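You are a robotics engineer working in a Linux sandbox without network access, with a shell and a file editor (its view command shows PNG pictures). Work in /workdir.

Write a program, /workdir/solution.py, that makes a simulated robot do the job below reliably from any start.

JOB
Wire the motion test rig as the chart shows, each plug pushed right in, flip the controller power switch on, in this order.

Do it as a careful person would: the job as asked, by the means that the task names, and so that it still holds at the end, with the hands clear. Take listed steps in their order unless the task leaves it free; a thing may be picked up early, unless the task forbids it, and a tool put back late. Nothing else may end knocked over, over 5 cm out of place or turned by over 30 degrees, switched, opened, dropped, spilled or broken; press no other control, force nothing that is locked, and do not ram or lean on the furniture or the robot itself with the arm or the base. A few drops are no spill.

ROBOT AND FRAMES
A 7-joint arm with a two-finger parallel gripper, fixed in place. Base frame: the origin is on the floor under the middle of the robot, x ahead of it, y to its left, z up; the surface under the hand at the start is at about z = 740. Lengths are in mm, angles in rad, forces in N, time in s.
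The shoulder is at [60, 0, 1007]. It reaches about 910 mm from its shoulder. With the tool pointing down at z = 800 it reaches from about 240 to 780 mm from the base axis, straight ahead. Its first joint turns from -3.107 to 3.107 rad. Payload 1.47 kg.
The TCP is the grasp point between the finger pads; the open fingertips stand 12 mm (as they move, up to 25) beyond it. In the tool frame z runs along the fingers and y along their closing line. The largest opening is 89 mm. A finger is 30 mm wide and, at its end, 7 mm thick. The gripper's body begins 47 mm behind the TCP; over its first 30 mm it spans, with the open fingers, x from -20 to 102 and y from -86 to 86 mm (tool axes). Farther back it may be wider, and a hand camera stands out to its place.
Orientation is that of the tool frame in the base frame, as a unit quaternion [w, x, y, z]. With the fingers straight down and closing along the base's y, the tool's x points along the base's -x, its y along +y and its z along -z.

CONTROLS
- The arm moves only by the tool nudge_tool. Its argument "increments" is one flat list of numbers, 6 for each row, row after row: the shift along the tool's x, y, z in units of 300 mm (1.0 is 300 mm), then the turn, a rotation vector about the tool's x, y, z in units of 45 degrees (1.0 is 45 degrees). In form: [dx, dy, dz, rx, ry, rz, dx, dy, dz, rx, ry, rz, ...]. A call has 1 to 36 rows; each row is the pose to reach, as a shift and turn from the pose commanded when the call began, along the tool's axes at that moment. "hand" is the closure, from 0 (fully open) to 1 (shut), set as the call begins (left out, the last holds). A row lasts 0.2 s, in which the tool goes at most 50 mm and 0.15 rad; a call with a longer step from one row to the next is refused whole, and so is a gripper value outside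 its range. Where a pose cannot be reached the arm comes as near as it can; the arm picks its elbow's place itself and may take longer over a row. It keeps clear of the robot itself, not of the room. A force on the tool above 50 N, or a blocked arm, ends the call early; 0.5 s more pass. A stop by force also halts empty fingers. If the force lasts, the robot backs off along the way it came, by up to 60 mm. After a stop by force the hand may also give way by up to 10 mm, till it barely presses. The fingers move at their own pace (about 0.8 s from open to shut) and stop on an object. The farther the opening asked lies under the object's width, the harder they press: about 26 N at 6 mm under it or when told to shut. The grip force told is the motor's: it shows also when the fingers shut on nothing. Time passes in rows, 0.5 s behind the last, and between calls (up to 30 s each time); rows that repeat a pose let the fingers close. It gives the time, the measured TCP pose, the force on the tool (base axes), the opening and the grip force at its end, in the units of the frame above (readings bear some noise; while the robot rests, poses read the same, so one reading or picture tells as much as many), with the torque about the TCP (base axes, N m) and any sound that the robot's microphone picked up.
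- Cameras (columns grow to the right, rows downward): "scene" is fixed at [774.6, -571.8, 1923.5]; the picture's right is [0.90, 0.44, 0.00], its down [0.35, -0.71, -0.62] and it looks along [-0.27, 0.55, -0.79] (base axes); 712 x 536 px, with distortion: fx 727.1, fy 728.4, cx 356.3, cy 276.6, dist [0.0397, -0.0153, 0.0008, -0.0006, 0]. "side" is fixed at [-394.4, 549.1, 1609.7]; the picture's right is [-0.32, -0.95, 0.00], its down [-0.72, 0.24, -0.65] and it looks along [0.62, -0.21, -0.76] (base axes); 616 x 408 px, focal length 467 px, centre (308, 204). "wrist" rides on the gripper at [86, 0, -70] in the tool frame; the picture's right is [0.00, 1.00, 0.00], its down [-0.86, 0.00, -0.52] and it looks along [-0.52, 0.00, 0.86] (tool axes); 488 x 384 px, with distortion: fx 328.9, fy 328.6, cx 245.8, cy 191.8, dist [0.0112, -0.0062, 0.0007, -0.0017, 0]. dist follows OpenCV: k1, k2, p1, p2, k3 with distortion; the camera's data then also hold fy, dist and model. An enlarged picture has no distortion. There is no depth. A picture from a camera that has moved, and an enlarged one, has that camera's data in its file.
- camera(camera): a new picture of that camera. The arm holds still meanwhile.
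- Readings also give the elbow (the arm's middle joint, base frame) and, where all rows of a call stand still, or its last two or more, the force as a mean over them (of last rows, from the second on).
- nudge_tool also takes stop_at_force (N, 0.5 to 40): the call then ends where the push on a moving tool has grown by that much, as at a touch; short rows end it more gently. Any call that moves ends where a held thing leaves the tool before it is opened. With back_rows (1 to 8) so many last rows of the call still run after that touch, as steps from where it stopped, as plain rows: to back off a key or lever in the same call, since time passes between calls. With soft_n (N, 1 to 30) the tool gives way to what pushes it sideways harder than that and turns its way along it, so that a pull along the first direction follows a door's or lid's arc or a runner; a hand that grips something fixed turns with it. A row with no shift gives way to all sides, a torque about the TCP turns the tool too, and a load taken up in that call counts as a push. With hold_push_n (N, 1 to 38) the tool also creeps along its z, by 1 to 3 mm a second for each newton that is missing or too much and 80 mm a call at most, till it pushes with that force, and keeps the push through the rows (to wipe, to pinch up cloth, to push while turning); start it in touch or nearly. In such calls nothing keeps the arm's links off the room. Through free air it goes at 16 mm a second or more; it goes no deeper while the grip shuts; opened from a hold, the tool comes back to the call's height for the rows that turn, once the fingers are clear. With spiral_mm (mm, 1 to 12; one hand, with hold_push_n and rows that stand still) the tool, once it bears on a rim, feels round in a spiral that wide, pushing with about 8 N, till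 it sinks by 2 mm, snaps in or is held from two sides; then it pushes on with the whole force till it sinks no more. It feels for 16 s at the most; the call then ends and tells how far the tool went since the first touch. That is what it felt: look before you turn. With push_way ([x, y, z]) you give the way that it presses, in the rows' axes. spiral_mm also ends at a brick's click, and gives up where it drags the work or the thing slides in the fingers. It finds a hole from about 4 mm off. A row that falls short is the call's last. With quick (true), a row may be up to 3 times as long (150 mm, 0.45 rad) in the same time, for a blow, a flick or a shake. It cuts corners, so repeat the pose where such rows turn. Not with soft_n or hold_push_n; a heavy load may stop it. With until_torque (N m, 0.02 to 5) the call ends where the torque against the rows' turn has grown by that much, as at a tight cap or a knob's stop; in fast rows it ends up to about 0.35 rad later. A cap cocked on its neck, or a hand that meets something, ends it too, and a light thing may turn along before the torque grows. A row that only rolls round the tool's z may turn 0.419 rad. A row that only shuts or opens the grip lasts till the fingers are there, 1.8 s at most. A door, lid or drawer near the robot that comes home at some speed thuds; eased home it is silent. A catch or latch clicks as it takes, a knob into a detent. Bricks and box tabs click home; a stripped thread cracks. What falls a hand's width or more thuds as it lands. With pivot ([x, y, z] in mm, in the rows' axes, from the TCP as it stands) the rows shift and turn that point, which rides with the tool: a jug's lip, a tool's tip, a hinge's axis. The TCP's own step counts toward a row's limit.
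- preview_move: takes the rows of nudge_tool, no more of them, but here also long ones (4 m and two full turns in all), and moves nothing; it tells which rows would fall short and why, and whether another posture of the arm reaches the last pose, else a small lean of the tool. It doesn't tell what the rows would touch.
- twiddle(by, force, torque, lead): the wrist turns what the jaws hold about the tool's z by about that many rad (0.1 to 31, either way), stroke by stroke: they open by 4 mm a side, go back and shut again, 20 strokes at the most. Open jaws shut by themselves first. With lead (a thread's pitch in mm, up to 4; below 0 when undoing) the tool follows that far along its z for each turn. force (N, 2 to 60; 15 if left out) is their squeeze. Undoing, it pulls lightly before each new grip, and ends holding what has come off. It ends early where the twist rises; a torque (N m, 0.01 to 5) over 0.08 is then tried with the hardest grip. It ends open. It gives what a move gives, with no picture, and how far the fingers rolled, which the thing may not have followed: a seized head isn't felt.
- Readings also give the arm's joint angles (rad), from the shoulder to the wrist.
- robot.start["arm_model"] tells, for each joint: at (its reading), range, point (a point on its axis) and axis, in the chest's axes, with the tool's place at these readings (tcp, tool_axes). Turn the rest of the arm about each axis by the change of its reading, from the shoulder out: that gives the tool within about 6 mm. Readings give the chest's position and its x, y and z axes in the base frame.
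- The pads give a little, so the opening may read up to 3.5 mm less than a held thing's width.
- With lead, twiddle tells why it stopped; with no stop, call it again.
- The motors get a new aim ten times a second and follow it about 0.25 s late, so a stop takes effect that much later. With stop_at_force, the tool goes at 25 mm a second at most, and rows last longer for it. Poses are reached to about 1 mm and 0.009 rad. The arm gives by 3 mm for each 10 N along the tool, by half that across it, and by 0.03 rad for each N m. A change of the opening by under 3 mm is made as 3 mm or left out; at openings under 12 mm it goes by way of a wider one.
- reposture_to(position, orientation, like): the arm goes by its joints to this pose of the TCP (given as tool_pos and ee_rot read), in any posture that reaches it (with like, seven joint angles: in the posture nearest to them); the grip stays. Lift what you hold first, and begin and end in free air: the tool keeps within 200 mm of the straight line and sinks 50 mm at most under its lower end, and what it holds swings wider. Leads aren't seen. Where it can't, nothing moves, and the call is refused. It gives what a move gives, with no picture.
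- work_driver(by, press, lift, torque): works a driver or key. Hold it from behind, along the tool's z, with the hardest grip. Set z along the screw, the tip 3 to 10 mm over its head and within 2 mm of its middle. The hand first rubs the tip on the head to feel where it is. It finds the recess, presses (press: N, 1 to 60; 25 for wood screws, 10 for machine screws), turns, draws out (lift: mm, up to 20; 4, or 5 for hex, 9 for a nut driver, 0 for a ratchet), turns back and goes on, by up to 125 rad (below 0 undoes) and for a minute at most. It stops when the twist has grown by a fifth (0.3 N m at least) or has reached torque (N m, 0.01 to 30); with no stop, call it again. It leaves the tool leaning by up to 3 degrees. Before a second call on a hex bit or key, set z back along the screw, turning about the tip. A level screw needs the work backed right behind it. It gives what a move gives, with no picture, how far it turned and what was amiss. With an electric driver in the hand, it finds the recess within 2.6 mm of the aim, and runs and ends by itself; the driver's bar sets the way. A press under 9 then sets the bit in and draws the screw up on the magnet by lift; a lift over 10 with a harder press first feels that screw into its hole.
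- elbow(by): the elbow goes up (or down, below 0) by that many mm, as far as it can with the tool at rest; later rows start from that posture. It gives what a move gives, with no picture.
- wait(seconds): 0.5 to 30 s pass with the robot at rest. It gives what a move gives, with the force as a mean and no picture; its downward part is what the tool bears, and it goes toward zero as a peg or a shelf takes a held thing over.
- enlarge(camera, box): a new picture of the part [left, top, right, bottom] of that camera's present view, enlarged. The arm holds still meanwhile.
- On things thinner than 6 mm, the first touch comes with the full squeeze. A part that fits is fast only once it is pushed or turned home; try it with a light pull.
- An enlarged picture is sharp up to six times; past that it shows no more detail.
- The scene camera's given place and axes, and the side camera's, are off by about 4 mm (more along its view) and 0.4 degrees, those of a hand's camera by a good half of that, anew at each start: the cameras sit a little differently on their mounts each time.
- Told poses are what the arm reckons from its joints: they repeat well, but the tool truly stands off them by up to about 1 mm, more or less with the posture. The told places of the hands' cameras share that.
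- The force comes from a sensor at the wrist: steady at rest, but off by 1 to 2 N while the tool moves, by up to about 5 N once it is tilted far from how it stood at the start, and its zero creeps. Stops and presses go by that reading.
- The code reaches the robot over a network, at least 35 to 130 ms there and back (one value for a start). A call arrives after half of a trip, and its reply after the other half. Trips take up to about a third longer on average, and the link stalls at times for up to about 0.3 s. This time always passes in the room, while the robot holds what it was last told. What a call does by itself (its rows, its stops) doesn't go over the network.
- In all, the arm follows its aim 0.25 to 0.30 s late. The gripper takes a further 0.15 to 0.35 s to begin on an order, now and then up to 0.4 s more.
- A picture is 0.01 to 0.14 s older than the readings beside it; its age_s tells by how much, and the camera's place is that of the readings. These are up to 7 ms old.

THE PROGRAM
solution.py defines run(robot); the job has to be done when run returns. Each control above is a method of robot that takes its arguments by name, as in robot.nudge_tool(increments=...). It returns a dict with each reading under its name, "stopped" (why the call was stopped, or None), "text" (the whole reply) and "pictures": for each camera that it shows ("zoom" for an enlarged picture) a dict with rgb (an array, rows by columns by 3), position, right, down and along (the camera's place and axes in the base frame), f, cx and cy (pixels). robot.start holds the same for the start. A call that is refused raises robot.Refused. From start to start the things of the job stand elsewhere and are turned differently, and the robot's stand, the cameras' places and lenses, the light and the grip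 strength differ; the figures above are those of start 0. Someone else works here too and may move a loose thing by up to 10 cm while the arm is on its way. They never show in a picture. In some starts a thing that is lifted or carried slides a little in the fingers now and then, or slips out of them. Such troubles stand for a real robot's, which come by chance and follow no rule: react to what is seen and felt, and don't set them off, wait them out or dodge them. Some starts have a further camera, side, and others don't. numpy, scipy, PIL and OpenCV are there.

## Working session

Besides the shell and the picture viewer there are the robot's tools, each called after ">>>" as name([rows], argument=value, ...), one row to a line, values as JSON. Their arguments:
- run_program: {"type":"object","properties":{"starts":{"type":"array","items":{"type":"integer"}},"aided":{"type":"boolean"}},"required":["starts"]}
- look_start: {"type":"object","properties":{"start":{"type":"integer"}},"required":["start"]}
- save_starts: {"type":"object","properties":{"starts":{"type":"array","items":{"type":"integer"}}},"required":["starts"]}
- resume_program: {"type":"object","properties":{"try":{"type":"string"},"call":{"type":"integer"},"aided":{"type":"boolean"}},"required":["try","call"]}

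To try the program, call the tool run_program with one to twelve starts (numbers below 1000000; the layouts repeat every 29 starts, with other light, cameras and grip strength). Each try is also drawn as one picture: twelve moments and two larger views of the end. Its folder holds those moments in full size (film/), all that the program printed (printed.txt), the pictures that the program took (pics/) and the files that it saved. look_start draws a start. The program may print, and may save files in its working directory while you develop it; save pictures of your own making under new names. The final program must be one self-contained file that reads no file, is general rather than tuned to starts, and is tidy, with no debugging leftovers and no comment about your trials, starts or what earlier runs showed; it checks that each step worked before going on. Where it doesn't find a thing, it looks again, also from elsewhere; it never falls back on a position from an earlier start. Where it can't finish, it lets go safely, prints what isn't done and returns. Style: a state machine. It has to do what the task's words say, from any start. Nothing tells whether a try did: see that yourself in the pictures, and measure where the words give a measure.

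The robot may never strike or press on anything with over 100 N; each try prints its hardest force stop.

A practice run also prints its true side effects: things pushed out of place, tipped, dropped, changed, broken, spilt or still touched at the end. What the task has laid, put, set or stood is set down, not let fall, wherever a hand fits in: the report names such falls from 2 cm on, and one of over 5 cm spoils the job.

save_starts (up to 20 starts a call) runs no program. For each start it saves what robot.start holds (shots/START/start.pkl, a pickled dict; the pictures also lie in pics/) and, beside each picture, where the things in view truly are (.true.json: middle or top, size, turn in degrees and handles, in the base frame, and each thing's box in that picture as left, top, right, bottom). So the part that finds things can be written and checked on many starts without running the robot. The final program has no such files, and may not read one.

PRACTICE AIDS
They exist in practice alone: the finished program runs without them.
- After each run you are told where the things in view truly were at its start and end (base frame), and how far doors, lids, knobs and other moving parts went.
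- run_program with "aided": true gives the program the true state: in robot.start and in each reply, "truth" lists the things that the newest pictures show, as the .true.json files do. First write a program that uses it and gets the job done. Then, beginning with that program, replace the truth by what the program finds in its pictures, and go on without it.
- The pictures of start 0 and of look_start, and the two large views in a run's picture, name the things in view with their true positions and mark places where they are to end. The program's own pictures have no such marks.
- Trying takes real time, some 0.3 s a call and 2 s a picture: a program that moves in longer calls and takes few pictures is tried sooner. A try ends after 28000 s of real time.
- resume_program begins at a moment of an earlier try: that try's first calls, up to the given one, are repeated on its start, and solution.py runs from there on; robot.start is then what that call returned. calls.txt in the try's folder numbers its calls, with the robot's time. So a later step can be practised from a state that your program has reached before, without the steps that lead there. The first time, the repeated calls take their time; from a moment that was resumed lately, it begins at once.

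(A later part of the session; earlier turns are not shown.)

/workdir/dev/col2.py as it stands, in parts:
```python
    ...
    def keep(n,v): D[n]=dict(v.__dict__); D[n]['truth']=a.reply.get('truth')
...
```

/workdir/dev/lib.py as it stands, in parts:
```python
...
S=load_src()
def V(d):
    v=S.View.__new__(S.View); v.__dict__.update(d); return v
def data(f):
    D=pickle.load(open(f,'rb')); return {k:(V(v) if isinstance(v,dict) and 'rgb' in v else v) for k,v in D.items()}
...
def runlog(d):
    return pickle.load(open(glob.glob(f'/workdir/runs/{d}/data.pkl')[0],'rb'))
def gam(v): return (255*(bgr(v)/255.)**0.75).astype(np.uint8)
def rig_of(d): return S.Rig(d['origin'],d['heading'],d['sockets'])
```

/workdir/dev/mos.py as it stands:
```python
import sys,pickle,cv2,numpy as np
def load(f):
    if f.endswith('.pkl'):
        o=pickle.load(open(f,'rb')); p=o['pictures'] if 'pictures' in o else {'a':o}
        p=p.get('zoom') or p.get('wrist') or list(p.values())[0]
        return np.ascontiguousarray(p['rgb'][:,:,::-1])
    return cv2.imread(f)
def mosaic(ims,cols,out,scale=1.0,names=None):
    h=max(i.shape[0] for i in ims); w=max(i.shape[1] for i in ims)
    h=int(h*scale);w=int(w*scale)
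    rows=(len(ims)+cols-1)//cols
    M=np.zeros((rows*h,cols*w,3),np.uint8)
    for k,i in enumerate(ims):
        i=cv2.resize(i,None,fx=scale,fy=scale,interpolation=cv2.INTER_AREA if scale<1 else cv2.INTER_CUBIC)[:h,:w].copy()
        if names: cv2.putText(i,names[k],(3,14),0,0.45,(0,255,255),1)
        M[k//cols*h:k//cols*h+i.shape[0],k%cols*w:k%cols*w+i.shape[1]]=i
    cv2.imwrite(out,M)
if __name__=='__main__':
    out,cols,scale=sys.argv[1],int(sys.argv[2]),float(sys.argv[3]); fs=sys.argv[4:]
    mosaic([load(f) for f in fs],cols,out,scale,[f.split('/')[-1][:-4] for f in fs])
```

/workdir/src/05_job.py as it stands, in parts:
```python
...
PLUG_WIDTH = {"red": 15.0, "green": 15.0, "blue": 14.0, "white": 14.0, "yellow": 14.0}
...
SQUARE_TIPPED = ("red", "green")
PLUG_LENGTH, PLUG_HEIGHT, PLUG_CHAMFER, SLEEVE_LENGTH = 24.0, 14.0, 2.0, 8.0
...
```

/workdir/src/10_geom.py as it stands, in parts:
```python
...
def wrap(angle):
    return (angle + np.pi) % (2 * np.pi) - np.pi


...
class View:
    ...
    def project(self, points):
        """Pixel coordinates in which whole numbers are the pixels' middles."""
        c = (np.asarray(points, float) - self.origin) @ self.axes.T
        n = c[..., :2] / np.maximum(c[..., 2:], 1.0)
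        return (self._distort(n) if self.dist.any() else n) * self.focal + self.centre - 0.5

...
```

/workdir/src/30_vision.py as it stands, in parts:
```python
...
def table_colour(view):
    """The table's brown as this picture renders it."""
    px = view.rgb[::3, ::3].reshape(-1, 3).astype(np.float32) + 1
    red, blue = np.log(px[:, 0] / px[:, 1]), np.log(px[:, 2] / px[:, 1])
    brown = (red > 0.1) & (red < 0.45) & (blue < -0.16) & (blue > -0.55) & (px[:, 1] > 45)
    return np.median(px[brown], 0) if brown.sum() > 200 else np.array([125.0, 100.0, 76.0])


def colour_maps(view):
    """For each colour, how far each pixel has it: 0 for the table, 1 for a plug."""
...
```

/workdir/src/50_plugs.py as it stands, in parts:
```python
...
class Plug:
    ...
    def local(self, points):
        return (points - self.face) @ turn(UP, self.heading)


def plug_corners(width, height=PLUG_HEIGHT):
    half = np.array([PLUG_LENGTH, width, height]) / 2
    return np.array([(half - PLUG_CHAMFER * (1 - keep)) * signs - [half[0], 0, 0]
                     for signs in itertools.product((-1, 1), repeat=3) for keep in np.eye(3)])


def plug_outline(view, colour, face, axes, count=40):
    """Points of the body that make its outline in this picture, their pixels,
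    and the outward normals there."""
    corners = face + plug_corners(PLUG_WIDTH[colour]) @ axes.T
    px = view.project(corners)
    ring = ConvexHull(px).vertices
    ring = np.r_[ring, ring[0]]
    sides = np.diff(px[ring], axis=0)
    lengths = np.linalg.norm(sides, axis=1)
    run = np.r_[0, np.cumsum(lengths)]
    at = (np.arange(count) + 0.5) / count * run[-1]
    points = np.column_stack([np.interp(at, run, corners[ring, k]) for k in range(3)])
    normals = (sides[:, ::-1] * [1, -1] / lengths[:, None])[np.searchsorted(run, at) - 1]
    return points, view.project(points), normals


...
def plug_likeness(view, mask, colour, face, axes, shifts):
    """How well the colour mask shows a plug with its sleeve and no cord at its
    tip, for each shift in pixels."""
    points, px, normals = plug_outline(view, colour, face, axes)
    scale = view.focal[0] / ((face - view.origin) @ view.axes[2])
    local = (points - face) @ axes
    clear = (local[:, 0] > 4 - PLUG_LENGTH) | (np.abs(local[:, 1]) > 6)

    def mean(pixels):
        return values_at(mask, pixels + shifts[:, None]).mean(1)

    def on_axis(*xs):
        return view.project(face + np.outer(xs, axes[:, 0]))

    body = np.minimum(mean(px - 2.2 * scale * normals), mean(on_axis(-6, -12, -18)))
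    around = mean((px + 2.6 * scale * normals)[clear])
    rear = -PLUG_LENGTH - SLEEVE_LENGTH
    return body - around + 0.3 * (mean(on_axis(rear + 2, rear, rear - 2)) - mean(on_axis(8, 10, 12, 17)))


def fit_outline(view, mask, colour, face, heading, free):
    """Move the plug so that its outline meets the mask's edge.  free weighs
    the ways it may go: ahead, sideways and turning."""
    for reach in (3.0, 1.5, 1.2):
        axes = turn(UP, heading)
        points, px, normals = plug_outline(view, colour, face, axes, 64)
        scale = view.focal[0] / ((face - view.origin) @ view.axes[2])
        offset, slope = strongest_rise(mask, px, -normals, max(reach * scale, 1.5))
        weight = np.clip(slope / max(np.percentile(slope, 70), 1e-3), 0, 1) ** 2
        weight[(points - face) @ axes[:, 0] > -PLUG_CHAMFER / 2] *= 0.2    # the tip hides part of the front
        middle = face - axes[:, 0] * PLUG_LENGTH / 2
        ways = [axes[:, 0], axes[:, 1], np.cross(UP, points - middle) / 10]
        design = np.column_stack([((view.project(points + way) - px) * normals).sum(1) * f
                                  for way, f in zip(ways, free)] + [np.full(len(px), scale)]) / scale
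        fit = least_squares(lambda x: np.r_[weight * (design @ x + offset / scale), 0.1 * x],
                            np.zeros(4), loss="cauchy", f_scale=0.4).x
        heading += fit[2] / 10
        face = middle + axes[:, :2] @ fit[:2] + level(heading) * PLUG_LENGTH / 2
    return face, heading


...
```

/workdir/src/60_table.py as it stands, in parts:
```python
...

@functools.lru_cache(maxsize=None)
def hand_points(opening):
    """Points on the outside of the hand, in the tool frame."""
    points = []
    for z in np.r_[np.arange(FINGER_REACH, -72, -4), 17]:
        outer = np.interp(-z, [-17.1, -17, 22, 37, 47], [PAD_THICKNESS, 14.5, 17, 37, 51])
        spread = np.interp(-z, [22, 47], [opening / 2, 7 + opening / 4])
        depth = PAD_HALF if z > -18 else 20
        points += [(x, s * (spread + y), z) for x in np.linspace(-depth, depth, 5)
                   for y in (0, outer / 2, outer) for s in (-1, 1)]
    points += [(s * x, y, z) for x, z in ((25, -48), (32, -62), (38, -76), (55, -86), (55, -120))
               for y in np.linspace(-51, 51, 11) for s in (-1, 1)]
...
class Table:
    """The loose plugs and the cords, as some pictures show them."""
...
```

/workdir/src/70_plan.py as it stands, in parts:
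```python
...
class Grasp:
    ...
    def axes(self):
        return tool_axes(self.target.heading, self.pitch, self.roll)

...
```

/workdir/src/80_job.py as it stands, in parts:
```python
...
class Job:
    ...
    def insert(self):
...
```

View /workdir/view/a.png

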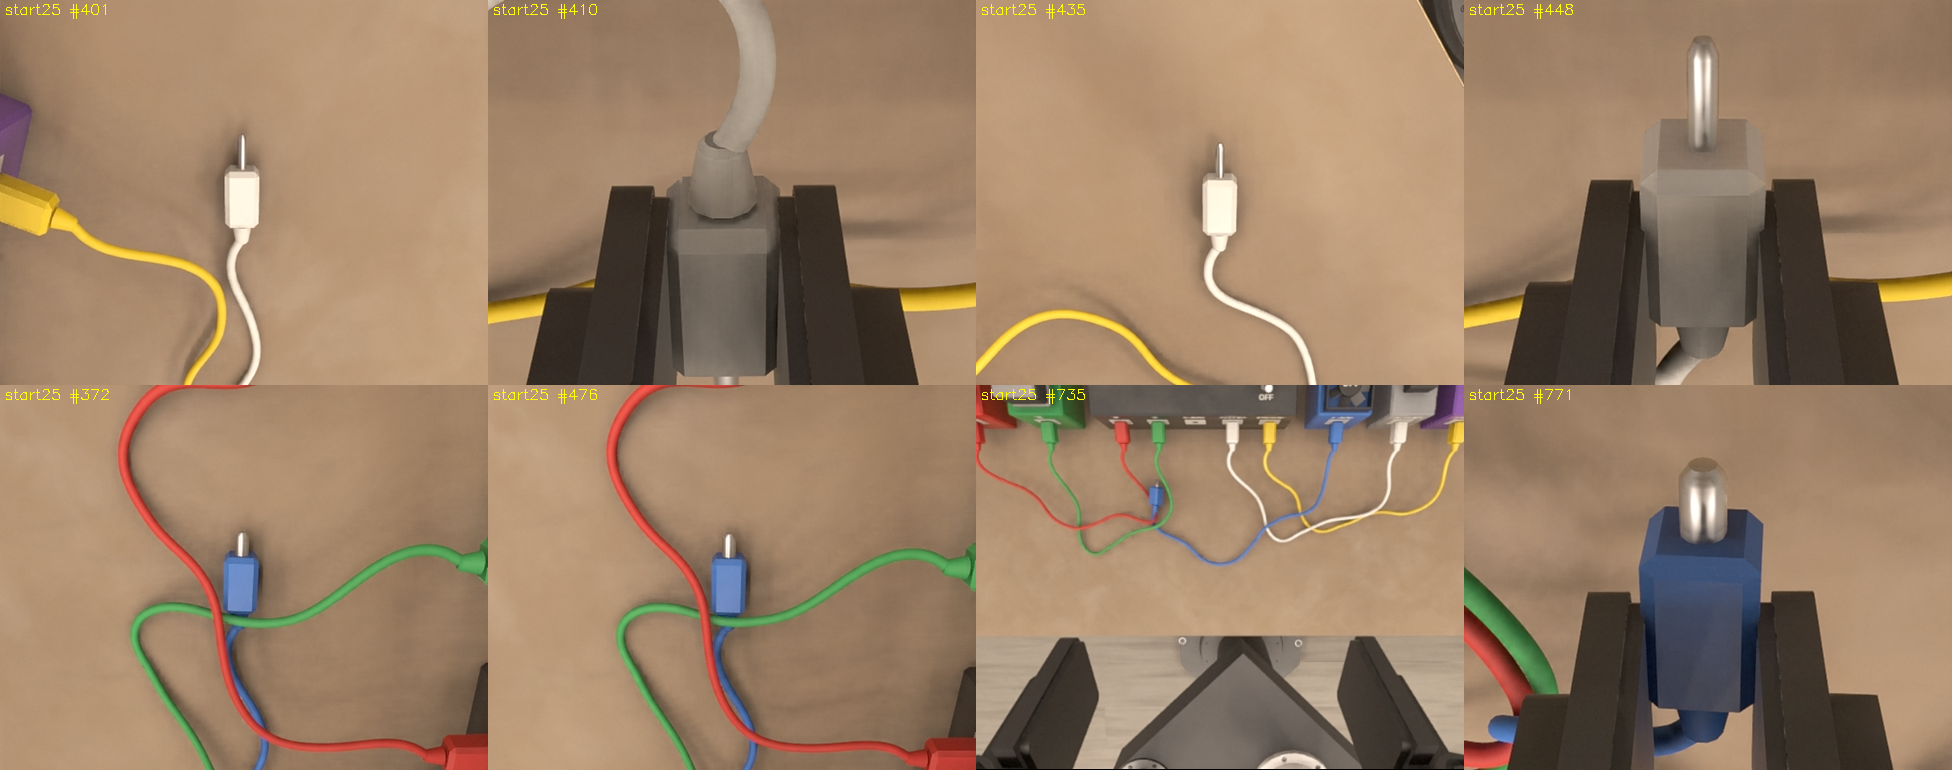

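```bash
cd /workdir; nproc; free -g | head -2; df -h /workdir | tail -1; cat > dev/m2.py <<'E'
import sys; sys.path.insert(0,'/workdir/dev')
from lib import *
L=runlog('011_start25'); ims=[]
vs=[V(e[2][0]) for e in L if e[0]=='table' and e[1] in (401,435,299,334)]
for f,k in (('runs/008_start10/data.pkl','hz6'),('runs/009_start15/data.pkl','hz6'),('runs/009_start28/data.pkl','hz6'),('runs/010_start11/data.pkl','hz6')): vs.append(data(f)[k])
cols=['red','green','white','white']+['white']*4
for v,c in zip(vs,cols):
    m=S.colour_maps(v); a=cv2.resize(gam(v)[112:272,184:304],None,fx=2,fy=2); b=cv2.resize((np.dstack([m[c]]*2+[1-m['table']])*255).astype(np.uint8)[112:272,184:304],None,fx=2,fy=2)
    ims.append(np.hstack([a,b])); print(c,S.table_colour(v),v.rgb[195,242],v.rgb[170,242])
mosaic(ims,4,'view/a.png',1)
E
python3 dev/m2.py
```

```text
2
               total        used        free      shared  buff/cache   available
Mem:               3           0           3           0           0           3
/dev/vda        252G  1.9G   80G   3% /
red [153. 117.  86.] [219  84  73] [159  56  45]
green [159. 123.  90.] [ 91 161  86] [212 215 187]
white [161. 123.  91.] [255 248 222] [145 125 105]
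white [171. 131.  96.] [255 247 218] [112  97  82]
white [132. 115.  94.] [230 240 237] [229 238 233]
white [125. 102.  80.] [216 210 195] [217 210 195]
white [144. 116.  95.] [249 240 232] [246 235 230]
white [146. 108.  83.] [255 229 213] [234 208 190]
```

View /workdir/view/a.png

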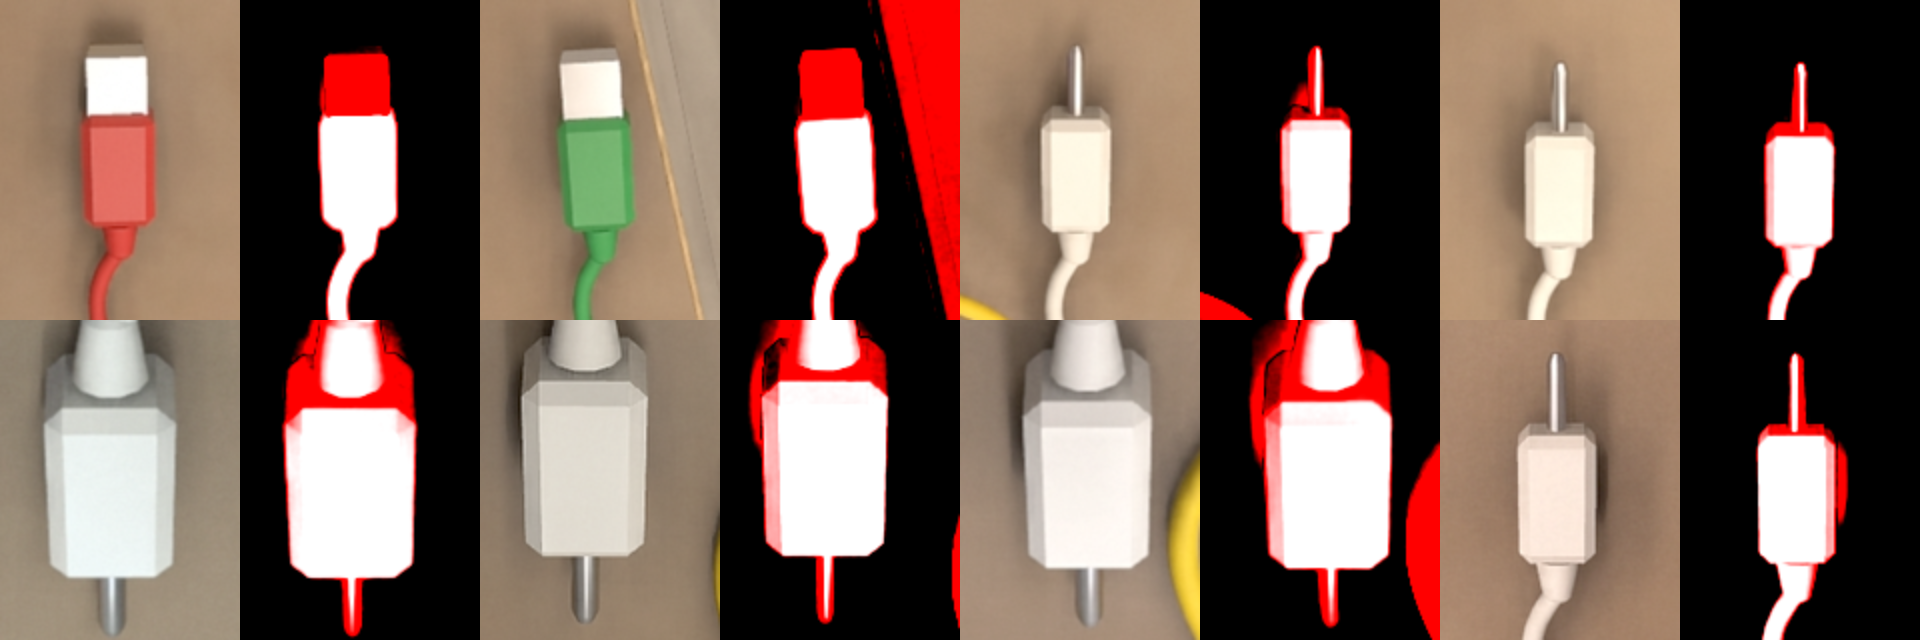

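```bash
cd /workdir; python3 - <<'E'
s=open('src/50_plugs.py').read()
a=s.index('def plug_corners'); b=s.index('def plug_outline')
s=s[:a]+'''@functools.lru_cache(maxsize=None)
def plug_corners(colour):
    """The corners of what shows in the plug's colour: a square tip hides the
    lower front, and white shows only where the light falls."""
    half = np.array([PLUG_LENGTH, PLUG_WIDTH[colour], PLUG_HEIGHT]) / 2
    return np.array([(half - PLUG_CHAMFER * (1 - keep)) * (x, y, z) - [half[0], 0, 0]
                     for x, y, z in itertools.product((-1, 1), repeat=3) for keep in np.eye(3)
                     if z > 0 or not (colour == "white" or (colour in SQUARE_TIPPED and x > 0 and keep[0]))])


'''+s[b:]
s=s.replace('plug_corners(PLUG_WIDTH[colour])','plug_corners(colour)')
s=s.replace('''        return view.project(face + np.outer(xs, axes[:, 0]))
''','''        return view.project(face + np.array([(x, y, 0) for x in xs for y in (-1.8, 0, 1.8)]) @ axes.T)
''')
s=s.replace("0.3 * (mean(on_axis(rear + 2, rear, rear - 2)) - mean(on_axis(8, 10, 12, 17)))","0.4 * (mean(on_axis(rear + 3, rear, rear - 2)) - mean(on_axis(6, 9, 12, 17)))")
s=s.replace('''        weight[(points - face) @ axes[:, 0] > -PLUG_CHAMFER / 2] *= 0.2    # the tip hides part of the front
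''','')
open('src/50_plugs.py','w').write(s)
E
cat > dev/t2.py <<'E'
import sys; sys.path.insert(0,'/workdir/dev')
from lib import *
# hover fit against the in-hand fit that followed, and survey scores
for d in sys.argv[1:]:
  L=runlog(d)
  for i,e in enumerate(L):
    if e[0]!='table': continue
    rig=rig_of(e[3]); T=S.Table([V(v) for v in e[2]],rig,e[4])
    print(e[1],len(e[2]),' '.join('%s(%.1f,%.1f,%d|%.2f)'%(p.colour[0],*rig.local(p.middle)[:2],np.degrees(S.wrap(p.heading-rig.heading)),p.score) for p in sorted(T.plugs,key=lambda p:p.colour)) if len(e[2])==1 else ' '.join('%s%.2f'%(p.colour[0],p.score) for p in sorted(T.plugs,key=lambda p:p.colour)))
E
python3 dev/t2.py 011_start25 | head -36; python3 dev/p5.py | cut -c1-130
```

```text
34 3 b1.30 b1.28 g1.19 g1.17 r1.32 r1.32 w1.25 w1.22 y1.30 y1.28 y0.65
39 1 g(451.0,-132.5,72|1.27) r(423.8,-249.2,103|1.36)
72 3 b1.32 b1.29 g1.09 r1.34 r1.32 r0.61 r0.60 w1.25 w1.21 y1.31 y1.30 y0.61
76 1 r(421.7,-249.2,96|1.28)
107 3 b1.30 b1.29 g1.04 r1.30 w1.23 w1.14 y1.31 y1.29 y0.68 y0.68
111 1 y(-405.9,-110.4,-87|1.36)
147 3 b1.31 b1.31 g1.16 r1.31 r0.65 w1.19 w1.12 y1.28 y0.72
152 1 r(68.1,-166.2,-77|1.35) y(8.1,-119.2,51|1.33)
186 3 b1.32 b1.31 g1.15 r1.30 w1.20 w1.19 y0.65 y0.60
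191 1 r(67.9,-165.8,-77|1.34) w(58.1,-79.6,90|1.22)
224 3 b1.33 b1.33 g1.10 r1.31 w1.23 y0.70 y0.69 y0.65 y0.64
226 1 b(128.8,-80.4,-95|1.33)
253 3 b1.32 b1.28 g1.12 r1.31 w1.22 y0.72 y0.63 y0.62
258 1 b(129.2,-128.0,-95|1.25)
294 3 b1.12 g1.11 r1.31 w1.26 y0.80 y0.77
299 1 r(71.2,-166.0,-77|1.27)
329 3 b0.98 g1.14 w1.26 y0.66 y0.64
334 1 g(52.1,-269.6,-99|1.27)
368 3 b0.96 w1.23 y0.76 y0.68
372 1 b(236.2,-112.4,86|1.19)
398 3 b1.03 w1.22 y0.66 y0.65
401 1 w(-257.4,-91.2,-66|1.24)
430 3 b1.00 r0.66 w1.20 y0.70 y0.64
435 1 w(-210.5,-180.0,-129|1.24)
471 3 b1.03 y0.76 y0.68 y0.62
476 1 b(236.0,-111.7,88|1.20)
502 3 b1.02 y0.81 y0.75 y0.68
507 1 b(235.0,-110.9,88|1.20)
535 3 b1.05 r0.69 y0.76 y0.71
538 1 b(235.0,-111.0,89|1.17)
566 3 b0.99 y0.69 y0.69
570 1 b(234.6,-110.1,88|1.17)
600 3 b1.09 y0.75 y0.63
604 1 b(235.2,-108.9,88|1.15)
625 3 b1.07 y0.75
627 1 b(235.1,-108.3,88|1.14)
start11 ih0 red [([0.4, 1.7], 0.2, 1.34)] [19.8  0.  23.9] | held [ 1.1 -0.8  1.2] -0.004 0.12 0.75 | pert [ 1.1 -0.8  1.2] -0.005
start11 ih1 red [([0.4, -1.3], 0.1, 1.35)] [18.6  0.  29.4] | held [0.4 0.7 0.9] -0.007 0.25 0.76 | pert [0.2 0.7 1. ] -0.004 0.74
start11 ih3 green [([-0.4, -1.0], -0.7, 1.27)] [19.   0.  21.2] | held [2.  1.1 1. ] -0.0 0 0.78 | pert [1.9 1.1 1.1] 0.002 0.79
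start11 ih6 white [([0.8, 1.2], 0.4, 1.22)] [19.7  0.  24. ] | held [-0.  -0.6  0.9] -0.001 0.12 0.77 | pert [-0.2 -0.6  1.1] 0.00
start11 ih7 white [([0.9, -0.4], 0.5, 1.21)] [19.   0.  29.3] | held [-0.   0.8  0.9] -0.007 0.25 0.72 | pert [0.5 0.8 0.3] -0.014
start11 ih8 yellow [([0.5, 1.6], 0.1, 1.36)] [19.5  0.  22.2] | held [ 1.5 -1.2  0.8] -0.007 0 0.8 | pert [ 1.1 -1.1  1.3] -0.001 
start11 ih9 yellow [([0.0, -1.3], -0.8, 1.36)] [19.2  0.  24.7] | held [0.1 1.1 1.2] -0.004 0.12 0.78 | pert [-0.2  1.1  1.6] -0.0
start25 ih0 red [([-1.3, -0.4], 0.1, 1.32)] [17.4  0.  24. ] | held [1.4 1.1 0.3] -0.017 0.12 0.73 | pert [1.6 1.1 0.1] -0.02 0.71
start25 ih1 red [([-0.5, 0.4], 0.1, 1.35)] [18.   0.  27.8] | held [ 0.2 -0.6  0.5] -0.01 0.25 0.7 | pert [ 0.4 -0.6  0.2] -0.016 
start25 ih2 green [([-1.6, -1.0], -0.5, 1.27)] [16.8  0.  20.8] | held [1.2 0.5 0.3] 0.007 0 0.8 | pert [ 1.7  0.6 -0.2] 0.001 0.7
start25 ih3 green [([-1.2, 0.5], -0.3, 1.32)] [17.6  0.  23.3] | held [ 0.6 -0.4  0.3] -0.013 0.12 0.82 | pert [ 0.7 -0.4  0.3] -0
start25 ih5 blue [([-1.7, 1.0], -0.4, 1.3)] [16.9  0.  28.1] | held [ 0.3 -0.6  1. ] -0.007 0.25 0.76 | pert [ 0.4 -0.6  1. ] -0.0
start25 ih6 white [([0.2, -0.9], -0.1, 1.22)] [20.   0.  20.7] | held [-0.2  0.8  0.2] -0.008 0 0.73 | pert [-0.3  0.8  0.3] -0.00
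start25 ih8 yellow [([-0.2, -0.7], 0.9, 1.1)] [19.5  0.  24.8] | held [-0.5  0.9  0.7] -0.011 0.12 0.8 | pert [-1.1  0.9  1.5] -0.
start25 ih9 yellow [([-1.3, 1.1], 0.4, 1.26)] [17.1  0.  28.4] | held [ 0.1 -0.5  1.1] -0.013 0.25 0.76 | pert [ 0.3 -0.4  0.9] -0
```

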